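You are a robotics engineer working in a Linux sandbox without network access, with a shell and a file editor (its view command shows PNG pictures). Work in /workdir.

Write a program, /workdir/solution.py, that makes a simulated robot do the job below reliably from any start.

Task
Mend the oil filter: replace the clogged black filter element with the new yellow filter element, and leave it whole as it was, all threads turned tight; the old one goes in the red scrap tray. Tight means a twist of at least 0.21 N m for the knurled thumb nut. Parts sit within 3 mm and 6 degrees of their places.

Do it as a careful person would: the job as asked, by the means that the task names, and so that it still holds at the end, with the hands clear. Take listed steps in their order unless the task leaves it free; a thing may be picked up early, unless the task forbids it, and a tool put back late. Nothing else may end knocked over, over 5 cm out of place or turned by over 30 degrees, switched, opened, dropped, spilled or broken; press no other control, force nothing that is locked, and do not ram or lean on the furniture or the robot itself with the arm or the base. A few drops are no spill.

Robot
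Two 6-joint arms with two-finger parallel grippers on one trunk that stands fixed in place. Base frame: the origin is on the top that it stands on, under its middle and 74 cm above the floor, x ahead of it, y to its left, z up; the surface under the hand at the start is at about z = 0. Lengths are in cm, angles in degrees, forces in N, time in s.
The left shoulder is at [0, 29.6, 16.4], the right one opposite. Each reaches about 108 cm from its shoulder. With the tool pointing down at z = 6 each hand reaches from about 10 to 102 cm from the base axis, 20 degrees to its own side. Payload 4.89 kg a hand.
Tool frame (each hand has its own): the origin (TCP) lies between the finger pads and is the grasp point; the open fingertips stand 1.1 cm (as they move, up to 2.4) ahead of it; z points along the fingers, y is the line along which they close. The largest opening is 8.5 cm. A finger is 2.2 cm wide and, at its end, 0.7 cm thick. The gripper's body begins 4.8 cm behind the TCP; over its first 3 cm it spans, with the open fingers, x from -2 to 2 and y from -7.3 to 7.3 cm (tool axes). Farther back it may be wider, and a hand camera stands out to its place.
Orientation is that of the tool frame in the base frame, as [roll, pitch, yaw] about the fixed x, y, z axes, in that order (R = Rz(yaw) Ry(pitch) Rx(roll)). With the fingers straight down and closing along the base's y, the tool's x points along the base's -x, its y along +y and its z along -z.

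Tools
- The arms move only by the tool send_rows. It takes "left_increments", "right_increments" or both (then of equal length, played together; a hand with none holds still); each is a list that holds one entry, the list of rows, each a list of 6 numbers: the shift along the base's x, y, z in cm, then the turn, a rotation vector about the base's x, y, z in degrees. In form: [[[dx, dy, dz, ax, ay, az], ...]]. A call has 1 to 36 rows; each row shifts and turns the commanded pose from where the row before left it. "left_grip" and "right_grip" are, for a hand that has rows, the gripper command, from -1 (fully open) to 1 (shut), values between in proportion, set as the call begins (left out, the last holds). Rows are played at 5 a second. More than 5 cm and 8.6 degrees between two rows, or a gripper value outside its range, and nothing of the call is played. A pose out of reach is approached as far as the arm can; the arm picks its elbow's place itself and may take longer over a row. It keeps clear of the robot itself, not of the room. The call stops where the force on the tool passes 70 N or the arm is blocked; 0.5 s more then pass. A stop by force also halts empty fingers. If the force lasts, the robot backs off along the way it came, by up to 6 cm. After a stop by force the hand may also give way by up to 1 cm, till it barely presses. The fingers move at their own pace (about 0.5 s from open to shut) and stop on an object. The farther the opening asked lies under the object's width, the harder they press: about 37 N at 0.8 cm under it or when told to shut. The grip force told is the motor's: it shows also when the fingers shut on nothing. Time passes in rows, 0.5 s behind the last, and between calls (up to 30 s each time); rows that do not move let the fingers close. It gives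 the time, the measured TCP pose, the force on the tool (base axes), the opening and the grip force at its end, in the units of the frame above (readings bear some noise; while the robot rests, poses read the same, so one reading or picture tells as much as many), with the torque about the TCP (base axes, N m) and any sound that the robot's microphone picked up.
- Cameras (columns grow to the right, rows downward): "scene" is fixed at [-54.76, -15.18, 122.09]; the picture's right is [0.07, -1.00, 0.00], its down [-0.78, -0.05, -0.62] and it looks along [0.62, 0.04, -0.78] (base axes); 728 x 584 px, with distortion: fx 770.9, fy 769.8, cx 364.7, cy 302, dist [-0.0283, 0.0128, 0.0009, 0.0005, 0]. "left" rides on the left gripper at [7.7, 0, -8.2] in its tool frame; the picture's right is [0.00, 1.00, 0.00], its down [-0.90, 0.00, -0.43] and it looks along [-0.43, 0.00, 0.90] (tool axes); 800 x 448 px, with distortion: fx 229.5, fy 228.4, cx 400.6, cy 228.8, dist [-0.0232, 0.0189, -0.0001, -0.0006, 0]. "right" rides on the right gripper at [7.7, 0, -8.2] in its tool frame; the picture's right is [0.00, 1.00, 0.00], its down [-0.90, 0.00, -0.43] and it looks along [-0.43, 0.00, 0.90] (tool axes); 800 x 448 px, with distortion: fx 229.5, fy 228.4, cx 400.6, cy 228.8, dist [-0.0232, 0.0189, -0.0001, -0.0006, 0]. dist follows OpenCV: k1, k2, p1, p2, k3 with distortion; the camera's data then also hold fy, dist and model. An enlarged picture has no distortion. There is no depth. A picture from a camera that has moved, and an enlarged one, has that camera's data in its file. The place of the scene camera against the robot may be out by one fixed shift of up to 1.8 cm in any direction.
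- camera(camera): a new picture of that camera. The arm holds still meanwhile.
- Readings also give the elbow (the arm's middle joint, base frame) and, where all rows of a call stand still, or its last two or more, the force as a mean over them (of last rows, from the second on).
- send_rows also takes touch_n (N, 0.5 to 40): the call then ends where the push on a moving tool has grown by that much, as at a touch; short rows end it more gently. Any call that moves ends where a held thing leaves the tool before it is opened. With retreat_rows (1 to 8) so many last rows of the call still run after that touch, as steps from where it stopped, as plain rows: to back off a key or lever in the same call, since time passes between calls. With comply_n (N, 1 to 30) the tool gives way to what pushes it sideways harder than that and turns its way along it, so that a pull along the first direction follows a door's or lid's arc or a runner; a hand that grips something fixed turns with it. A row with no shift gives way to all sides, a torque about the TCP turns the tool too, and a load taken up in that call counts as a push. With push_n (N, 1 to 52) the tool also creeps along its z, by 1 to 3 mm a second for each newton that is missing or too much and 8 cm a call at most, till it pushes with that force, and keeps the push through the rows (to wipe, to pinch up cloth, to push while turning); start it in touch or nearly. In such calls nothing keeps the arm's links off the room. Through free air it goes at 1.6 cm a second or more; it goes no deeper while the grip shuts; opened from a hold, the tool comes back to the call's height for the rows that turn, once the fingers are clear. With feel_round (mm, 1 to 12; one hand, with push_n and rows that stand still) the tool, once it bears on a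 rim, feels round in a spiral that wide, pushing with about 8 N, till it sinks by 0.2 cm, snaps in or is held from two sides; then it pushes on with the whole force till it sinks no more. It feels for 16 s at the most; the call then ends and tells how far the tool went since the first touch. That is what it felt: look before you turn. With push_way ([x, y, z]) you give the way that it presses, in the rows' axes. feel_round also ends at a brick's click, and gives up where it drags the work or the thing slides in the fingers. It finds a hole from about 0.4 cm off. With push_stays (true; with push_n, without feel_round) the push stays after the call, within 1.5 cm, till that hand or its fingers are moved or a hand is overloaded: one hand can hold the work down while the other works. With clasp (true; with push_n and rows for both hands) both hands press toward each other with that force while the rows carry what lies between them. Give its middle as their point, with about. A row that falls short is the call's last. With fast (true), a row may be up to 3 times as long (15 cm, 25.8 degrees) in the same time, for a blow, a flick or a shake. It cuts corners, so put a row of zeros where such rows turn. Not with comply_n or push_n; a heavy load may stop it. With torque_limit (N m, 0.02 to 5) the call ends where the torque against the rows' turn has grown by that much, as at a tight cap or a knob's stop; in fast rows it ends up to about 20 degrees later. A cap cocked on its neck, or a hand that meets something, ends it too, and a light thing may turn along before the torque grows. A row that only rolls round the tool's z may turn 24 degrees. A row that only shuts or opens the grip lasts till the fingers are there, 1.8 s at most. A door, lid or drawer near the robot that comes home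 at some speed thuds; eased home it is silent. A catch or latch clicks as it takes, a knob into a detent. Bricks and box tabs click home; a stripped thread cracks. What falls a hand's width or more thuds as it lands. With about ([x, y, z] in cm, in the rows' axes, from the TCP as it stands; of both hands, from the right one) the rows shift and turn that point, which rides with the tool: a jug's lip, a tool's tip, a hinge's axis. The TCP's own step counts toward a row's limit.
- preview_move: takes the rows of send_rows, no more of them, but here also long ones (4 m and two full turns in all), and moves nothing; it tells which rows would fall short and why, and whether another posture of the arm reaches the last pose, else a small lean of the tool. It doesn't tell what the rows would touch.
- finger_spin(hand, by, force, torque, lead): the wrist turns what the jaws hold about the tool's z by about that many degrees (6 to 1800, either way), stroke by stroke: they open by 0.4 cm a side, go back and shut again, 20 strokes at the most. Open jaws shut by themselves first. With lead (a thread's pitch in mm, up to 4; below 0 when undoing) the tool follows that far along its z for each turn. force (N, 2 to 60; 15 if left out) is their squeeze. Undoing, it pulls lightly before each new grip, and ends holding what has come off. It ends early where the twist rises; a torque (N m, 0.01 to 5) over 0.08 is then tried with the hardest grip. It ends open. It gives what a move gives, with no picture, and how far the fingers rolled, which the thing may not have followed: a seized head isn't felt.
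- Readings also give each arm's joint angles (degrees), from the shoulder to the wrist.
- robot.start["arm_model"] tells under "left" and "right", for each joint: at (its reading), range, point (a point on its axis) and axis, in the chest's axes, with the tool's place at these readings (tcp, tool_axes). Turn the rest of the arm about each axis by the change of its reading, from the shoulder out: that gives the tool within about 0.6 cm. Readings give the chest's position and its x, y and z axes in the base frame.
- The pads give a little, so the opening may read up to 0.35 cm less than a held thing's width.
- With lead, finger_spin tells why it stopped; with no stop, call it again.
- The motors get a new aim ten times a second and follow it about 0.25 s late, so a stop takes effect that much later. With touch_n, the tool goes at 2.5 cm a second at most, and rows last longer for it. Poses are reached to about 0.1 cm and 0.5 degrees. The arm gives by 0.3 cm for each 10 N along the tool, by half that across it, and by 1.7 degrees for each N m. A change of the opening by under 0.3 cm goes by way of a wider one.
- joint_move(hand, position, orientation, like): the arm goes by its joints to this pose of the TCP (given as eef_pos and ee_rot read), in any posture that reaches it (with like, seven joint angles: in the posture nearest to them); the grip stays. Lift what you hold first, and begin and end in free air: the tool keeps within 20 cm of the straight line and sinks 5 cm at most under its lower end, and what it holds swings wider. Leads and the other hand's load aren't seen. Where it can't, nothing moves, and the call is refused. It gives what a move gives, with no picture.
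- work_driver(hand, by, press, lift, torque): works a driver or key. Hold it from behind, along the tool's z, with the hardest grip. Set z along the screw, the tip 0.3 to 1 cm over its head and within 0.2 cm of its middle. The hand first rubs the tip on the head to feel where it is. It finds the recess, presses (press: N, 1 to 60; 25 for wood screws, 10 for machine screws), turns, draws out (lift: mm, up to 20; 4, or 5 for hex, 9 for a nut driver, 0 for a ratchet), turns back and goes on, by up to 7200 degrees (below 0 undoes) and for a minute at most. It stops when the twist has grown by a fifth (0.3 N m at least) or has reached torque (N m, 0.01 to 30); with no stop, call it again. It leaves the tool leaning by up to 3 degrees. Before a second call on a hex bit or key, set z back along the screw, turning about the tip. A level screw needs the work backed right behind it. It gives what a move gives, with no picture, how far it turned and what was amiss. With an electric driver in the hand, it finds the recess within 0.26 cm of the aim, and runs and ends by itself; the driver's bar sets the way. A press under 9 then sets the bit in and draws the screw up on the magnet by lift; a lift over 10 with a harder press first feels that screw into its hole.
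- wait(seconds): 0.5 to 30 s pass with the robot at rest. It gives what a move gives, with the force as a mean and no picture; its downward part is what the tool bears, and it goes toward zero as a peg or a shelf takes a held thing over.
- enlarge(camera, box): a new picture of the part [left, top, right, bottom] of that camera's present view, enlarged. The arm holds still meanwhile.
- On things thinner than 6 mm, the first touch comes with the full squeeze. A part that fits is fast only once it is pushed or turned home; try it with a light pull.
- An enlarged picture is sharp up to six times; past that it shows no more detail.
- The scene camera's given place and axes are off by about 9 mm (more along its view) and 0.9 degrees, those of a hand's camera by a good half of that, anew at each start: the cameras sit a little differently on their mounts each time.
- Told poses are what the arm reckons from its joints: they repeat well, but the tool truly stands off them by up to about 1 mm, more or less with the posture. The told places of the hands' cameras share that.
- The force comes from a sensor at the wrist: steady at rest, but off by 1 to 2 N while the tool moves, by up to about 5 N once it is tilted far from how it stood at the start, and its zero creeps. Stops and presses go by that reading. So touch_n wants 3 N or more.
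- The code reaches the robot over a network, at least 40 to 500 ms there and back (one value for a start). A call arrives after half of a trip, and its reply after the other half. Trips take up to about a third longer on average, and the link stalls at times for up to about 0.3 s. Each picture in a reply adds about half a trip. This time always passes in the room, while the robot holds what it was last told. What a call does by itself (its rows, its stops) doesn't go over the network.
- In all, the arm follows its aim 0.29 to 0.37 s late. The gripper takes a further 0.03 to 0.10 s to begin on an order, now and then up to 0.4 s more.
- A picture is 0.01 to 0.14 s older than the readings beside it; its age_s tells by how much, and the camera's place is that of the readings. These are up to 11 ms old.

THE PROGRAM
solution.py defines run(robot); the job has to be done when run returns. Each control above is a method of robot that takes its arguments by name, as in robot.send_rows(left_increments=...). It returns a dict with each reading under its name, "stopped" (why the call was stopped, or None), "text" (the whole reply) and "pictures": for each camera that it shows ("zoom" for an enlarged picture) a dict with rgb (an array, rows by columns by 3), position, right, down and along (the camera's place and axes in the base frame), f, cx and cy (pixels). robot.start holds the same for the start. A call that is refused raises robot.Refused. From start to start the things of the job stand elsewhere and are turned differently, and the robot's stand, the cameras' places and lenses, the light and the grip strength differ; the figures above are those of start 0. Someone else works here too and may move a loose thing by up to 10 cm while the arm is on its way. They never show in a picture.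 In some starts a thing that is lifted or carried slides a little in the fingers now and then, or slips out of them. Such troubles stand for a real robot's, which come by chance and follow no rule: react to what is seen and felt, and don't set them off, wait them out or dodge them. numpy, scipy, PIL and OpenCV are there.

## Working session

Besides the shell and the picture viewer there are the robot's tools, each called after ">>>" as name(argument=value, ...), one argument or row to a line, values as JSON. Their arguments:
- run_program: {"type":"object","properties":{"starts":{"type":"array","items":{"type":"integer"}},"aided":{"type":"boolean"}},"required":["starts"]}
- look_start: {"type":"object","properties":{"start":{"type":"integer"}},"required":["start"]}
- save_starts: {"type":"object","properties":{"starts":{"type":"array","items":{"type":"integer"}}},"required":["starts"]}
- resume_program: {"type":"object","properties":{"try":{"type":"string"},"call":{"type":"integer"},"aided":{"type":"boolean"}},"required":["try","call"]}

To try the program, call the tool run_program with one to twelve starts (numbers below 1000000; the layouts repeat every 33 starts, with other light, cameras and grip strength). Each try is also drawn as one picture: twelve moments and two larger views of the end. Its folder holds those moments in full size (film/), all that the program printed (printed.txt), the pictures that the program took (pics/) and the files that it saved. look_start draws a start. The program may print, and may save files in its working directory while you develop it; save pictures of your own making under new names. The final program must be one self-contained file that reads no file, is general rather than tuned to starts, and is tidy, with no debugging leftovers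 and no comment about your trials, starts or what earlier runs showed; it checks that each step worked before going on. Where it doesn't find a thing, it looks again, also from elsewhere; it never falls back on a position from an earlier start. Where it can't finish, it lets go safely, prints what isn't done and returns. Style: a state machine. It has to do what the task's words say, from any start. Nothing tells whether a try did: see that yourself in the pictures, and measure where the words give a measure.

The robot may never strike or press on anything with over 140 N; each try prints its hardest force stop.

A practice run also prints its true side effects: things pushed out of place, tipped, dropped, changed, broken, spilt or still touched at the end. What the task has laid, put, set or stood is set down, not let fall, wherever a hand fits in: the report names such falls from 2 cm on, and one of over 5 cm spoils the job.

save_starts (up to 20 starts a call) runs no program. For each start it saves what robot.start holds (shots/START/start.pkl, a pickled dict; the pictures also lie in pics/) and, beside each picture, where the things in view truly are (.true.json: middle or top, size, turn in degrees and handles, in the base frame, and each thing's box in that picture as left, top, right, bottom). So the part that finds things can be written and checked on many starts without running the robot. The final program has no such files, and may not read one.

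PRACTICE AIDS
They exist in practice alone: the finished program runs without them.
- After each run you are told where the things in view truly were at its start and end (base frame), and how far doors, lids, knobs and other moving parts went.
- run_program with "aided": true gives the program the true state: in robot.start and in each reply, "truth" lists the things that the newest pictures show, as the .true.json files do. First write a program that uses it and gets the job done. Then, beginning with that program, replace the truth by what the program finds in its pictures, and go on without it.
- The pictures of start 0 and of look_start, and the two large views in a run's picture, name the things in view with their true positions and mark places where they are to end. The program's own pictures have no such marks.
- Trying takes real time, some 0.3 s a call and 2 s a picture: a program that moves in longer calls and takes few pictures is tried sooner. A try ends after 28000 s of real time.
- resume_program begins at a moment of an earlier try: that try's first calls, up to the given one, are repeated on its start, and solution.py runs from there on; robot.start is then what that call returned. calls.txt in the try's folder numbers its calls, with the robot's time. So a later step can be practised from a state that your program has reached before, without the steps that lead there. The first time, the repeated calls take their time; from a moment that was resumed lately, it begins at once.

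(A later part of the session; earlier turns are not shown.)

View /tmp/m49.png

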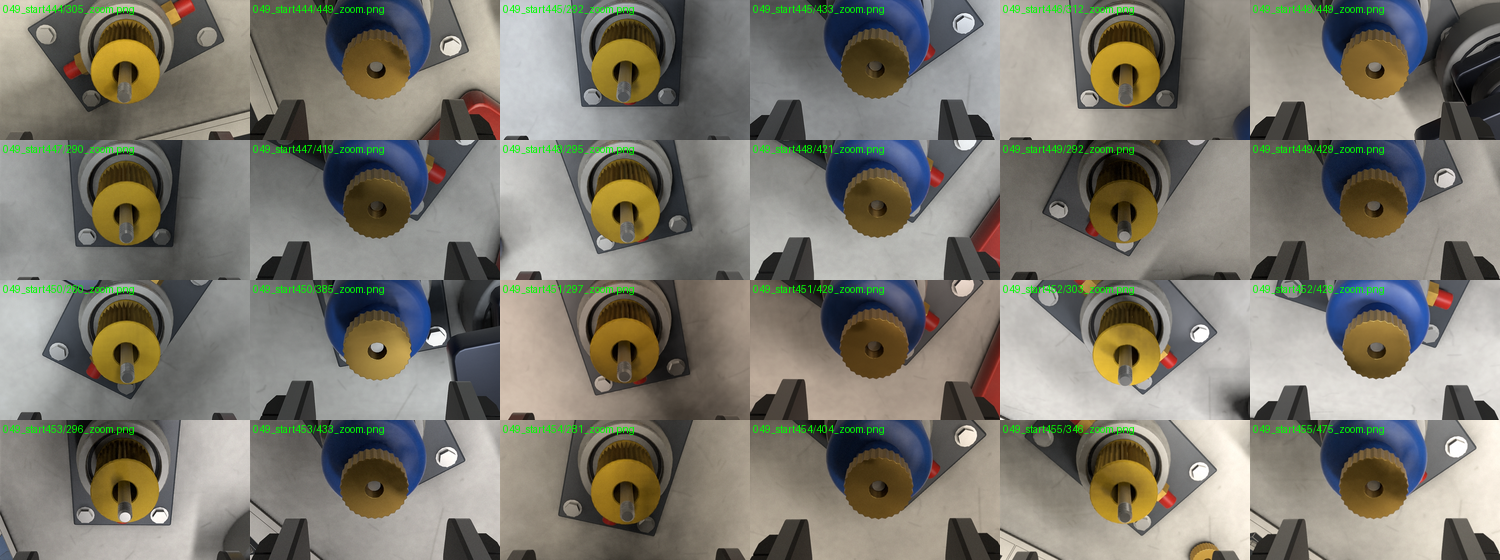

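View /tmp/m.png

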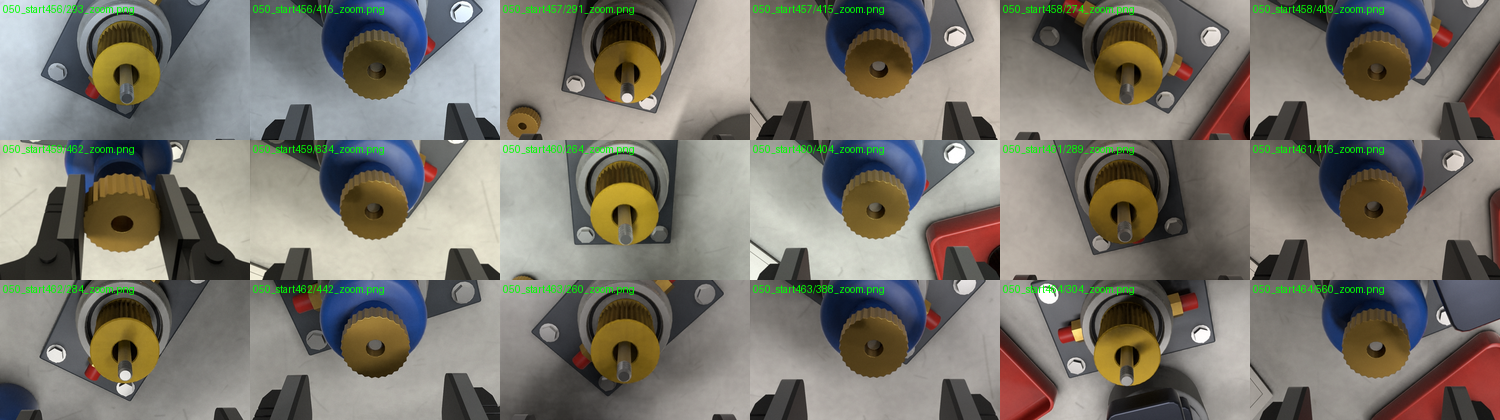

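```bash
cd /workdir && md5sum solution.py dev/solution_048.py && ls runs/050_start459/ && ls runs/050_start459/pics | grep zoom.png | wc -l && cat runs/050_start459/printed.txt | tail -60 && ls runs/050_start459/film
```

```text
eac74efc0d14ac8852a948da54c2d04c  solution.py
eac74efc0d14ac8852a948da54c2d04c  dev/solution_048.py
calls.txt
film
film.png
pics
printed.txt
solution.py
104
Trouble: the housing is not where it was.
Trouble: the right arm stopped: stopped in row 6 (right hand): the held thing left the tool; the commanded pose is now the measured one.
Trouble: the right arm stopped: stopped in row 6 (right hand): the held thing left the tool; the commanded pose is now the measured one.
Trouble: the left arm stopped: stopped in row 6 (left hand): the held thing left the tool; the commanded pose is now the measured one.
Trouble: the right arm stopped: stopped in row 1 (right hand): the held thing left the tool; the commanded pose is now the measured one.
Trouble: the thumb nut has left the stud.
The thumb nut is tightened with 0.34 N m.
Done: the new element is in, the nut is tight and the old element is in the tray.
00_0s.png
01_37s.png
02_83s.png
03_122s.png
04_178s.png
05_279s.png
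06_387s.png
07_602s.png
08_706s.png
09_831s.png
10_1021s.png
11_1133s.png
```

```bash
cd /workdir && ls runs/050_start459/pics | grep zoom.png | tr '\n' ' '; cat dev/mont.py
```

```text
020_zoom.png 029_zoom.png 033_zoom.png 038_zoom.png 042_zoom.png 052_zoom.png 056_zoom.png 061_zoom.png 065_zoom.png 072_zoom.png 079_zoom.png 086_zoom.png 094_zoom.png 172_zoom.png 174_zoom.png 181_zoom.png 184_zoom.png 187_zoom.png 193_zoom.png 196_zoom.png 202_zoom.png 205_zoom.png 209_zoom.png 214_zoom.png 218_zoom.png 224_zoom.png 227_zoom.png 233_zoom.png 236_zoom.png 240_zoom.png 242_zoom.png 245_zoom.png 249_zoom.png 252_zoom.png 257_zoom.png 261_zoom.png 263_zoom.png 269_zoom.png 272_zoom.png 276_zoom.png 278_zoom.png 281_zoom.png 285_zoom.png 288_zoom.png 291_zoom.png 295_zoom.png 299_zoom.png 307_zoom.png 309_zoom.png 315_zoom.png 318_zoom.png 325_zoom.png 327_zoom.png 337_zoom.png 343_zoom.png 351_zoom.png 358_zoom.png 361_zoom.png 366_zoom.png 369_zoom.png 373_zoom.png 375_zoom.png 382_zoom.png 385_zoom.png 393_zoom.png 398_zoom.png 402_zoom.png 404_zoom.png 410_zoom.png 413_zoom.png 421_zoom.png 425_zoom.png 429_zoom.png 434_zoom.png 436_zoom.png 442_zoom.png 445_zoom.png 449_zoom.png 452_zoom.png 457_zoom.png 462_zoom.png 475_zoom.png 476_zoom.png 478_zoom.png 488_zoom.png 491_zoom.png 495_zoom.png 497_zoom.png 503_zoom.png 507_zoom.png 511_zoom.png 515_zoom.png 519_zoom.png 521_zoom.png 527_zoom.png 531_zoom.png 538_zoom.png 542_zoom.png 546_zoom.png 549_zoom.png 554_zoom.png 559_zoom.png 634_zoom.png 637_zoom.png import sys,glob
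from PIL import Image, ImageDraw
# usage: mont.py out cols width files...
out,cols,w=sys.argv[1],int(sys.argv[2]),int(sys.argv[3]); fs=sys.argv[4:]
ims=[Image.open(f).convert("RGB") for f in fs]
ims=[i.resize((w,int(i.height*w/i.width)),Image.LANCZOS) for i in ims]
rows=[ims[k:k+cols] for k in range(0,len(ims),cols)]
H=[max(i.height for i in r) for r in rows]
M=Image.new("RGB",(w*cols,sum(H))); y=0; k=0
for r,h in zip(rows,H):
    for j,i in enumerate(r):
        M.paste(i,(j*w,y)); ImageDraw.Draw(M).text((j*w+3,y+3),"/".join(fs[k].split("/")[-3::2])[-34:],fill=(0,255,0)); k+=1
    y+=h
M.save(out)
```

```bash
cd /workdir && rm -f /tmp/m.png; python3 dev/mont.py /tmp/m.png 9 170 $(ls runs/050_start459/pics/*_zoom.png | awk -F/ '{n=substr($NF,1,3)+0; if(n>=240 && n<=460) print}')
```

```text
(no output)
```

View /tmp/m.png

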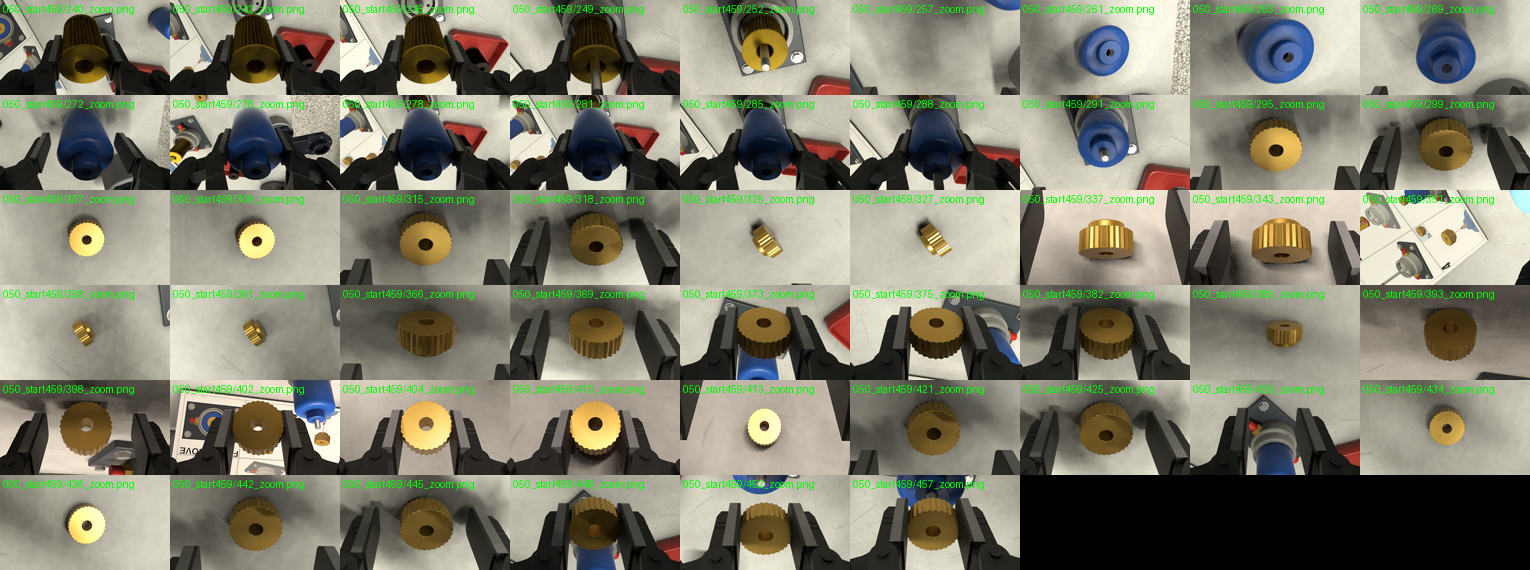

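View /workdir/runs/050_start459/film.png

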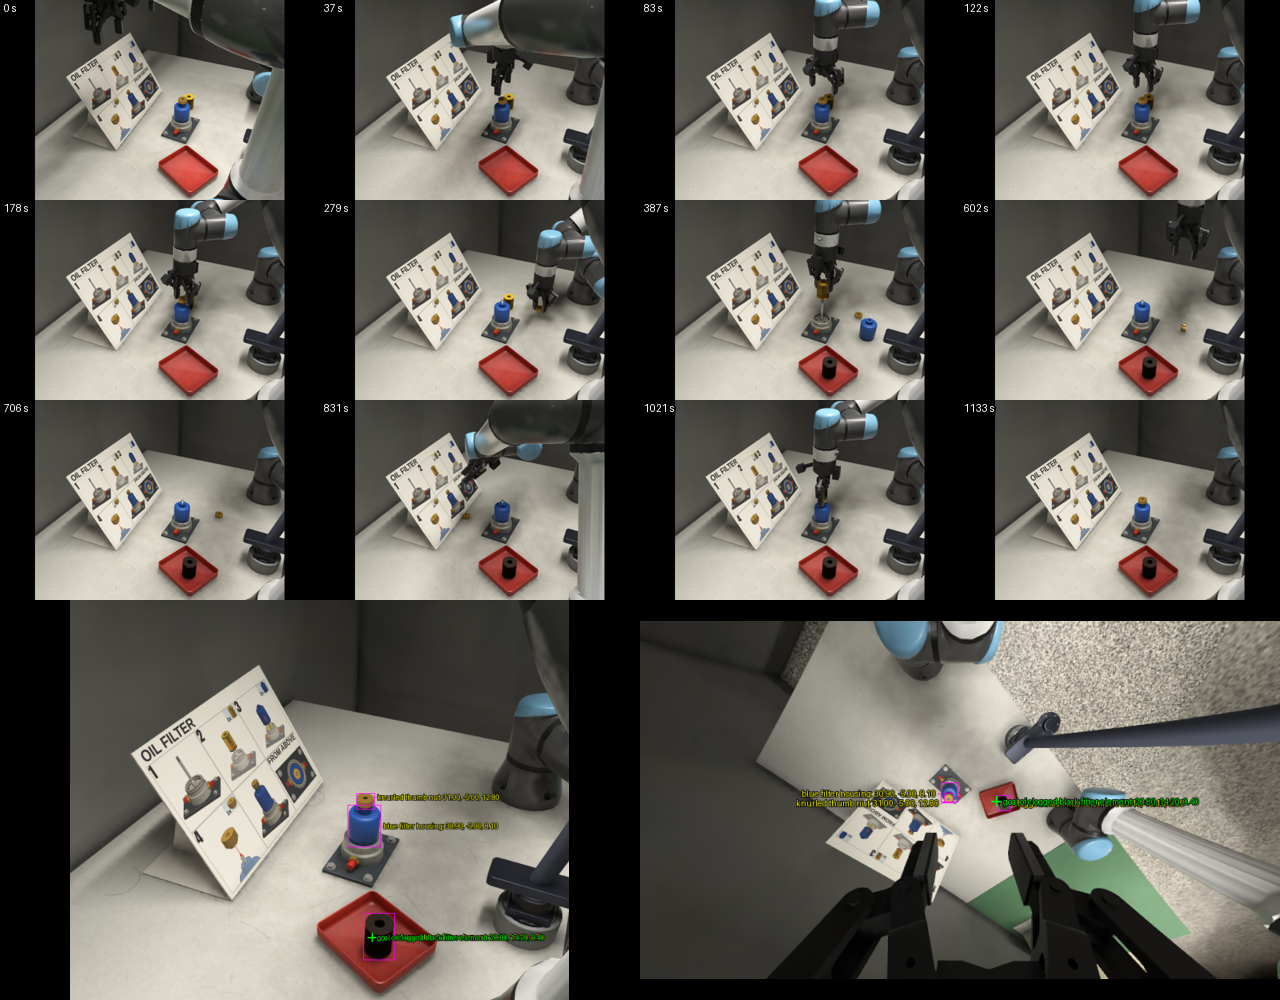

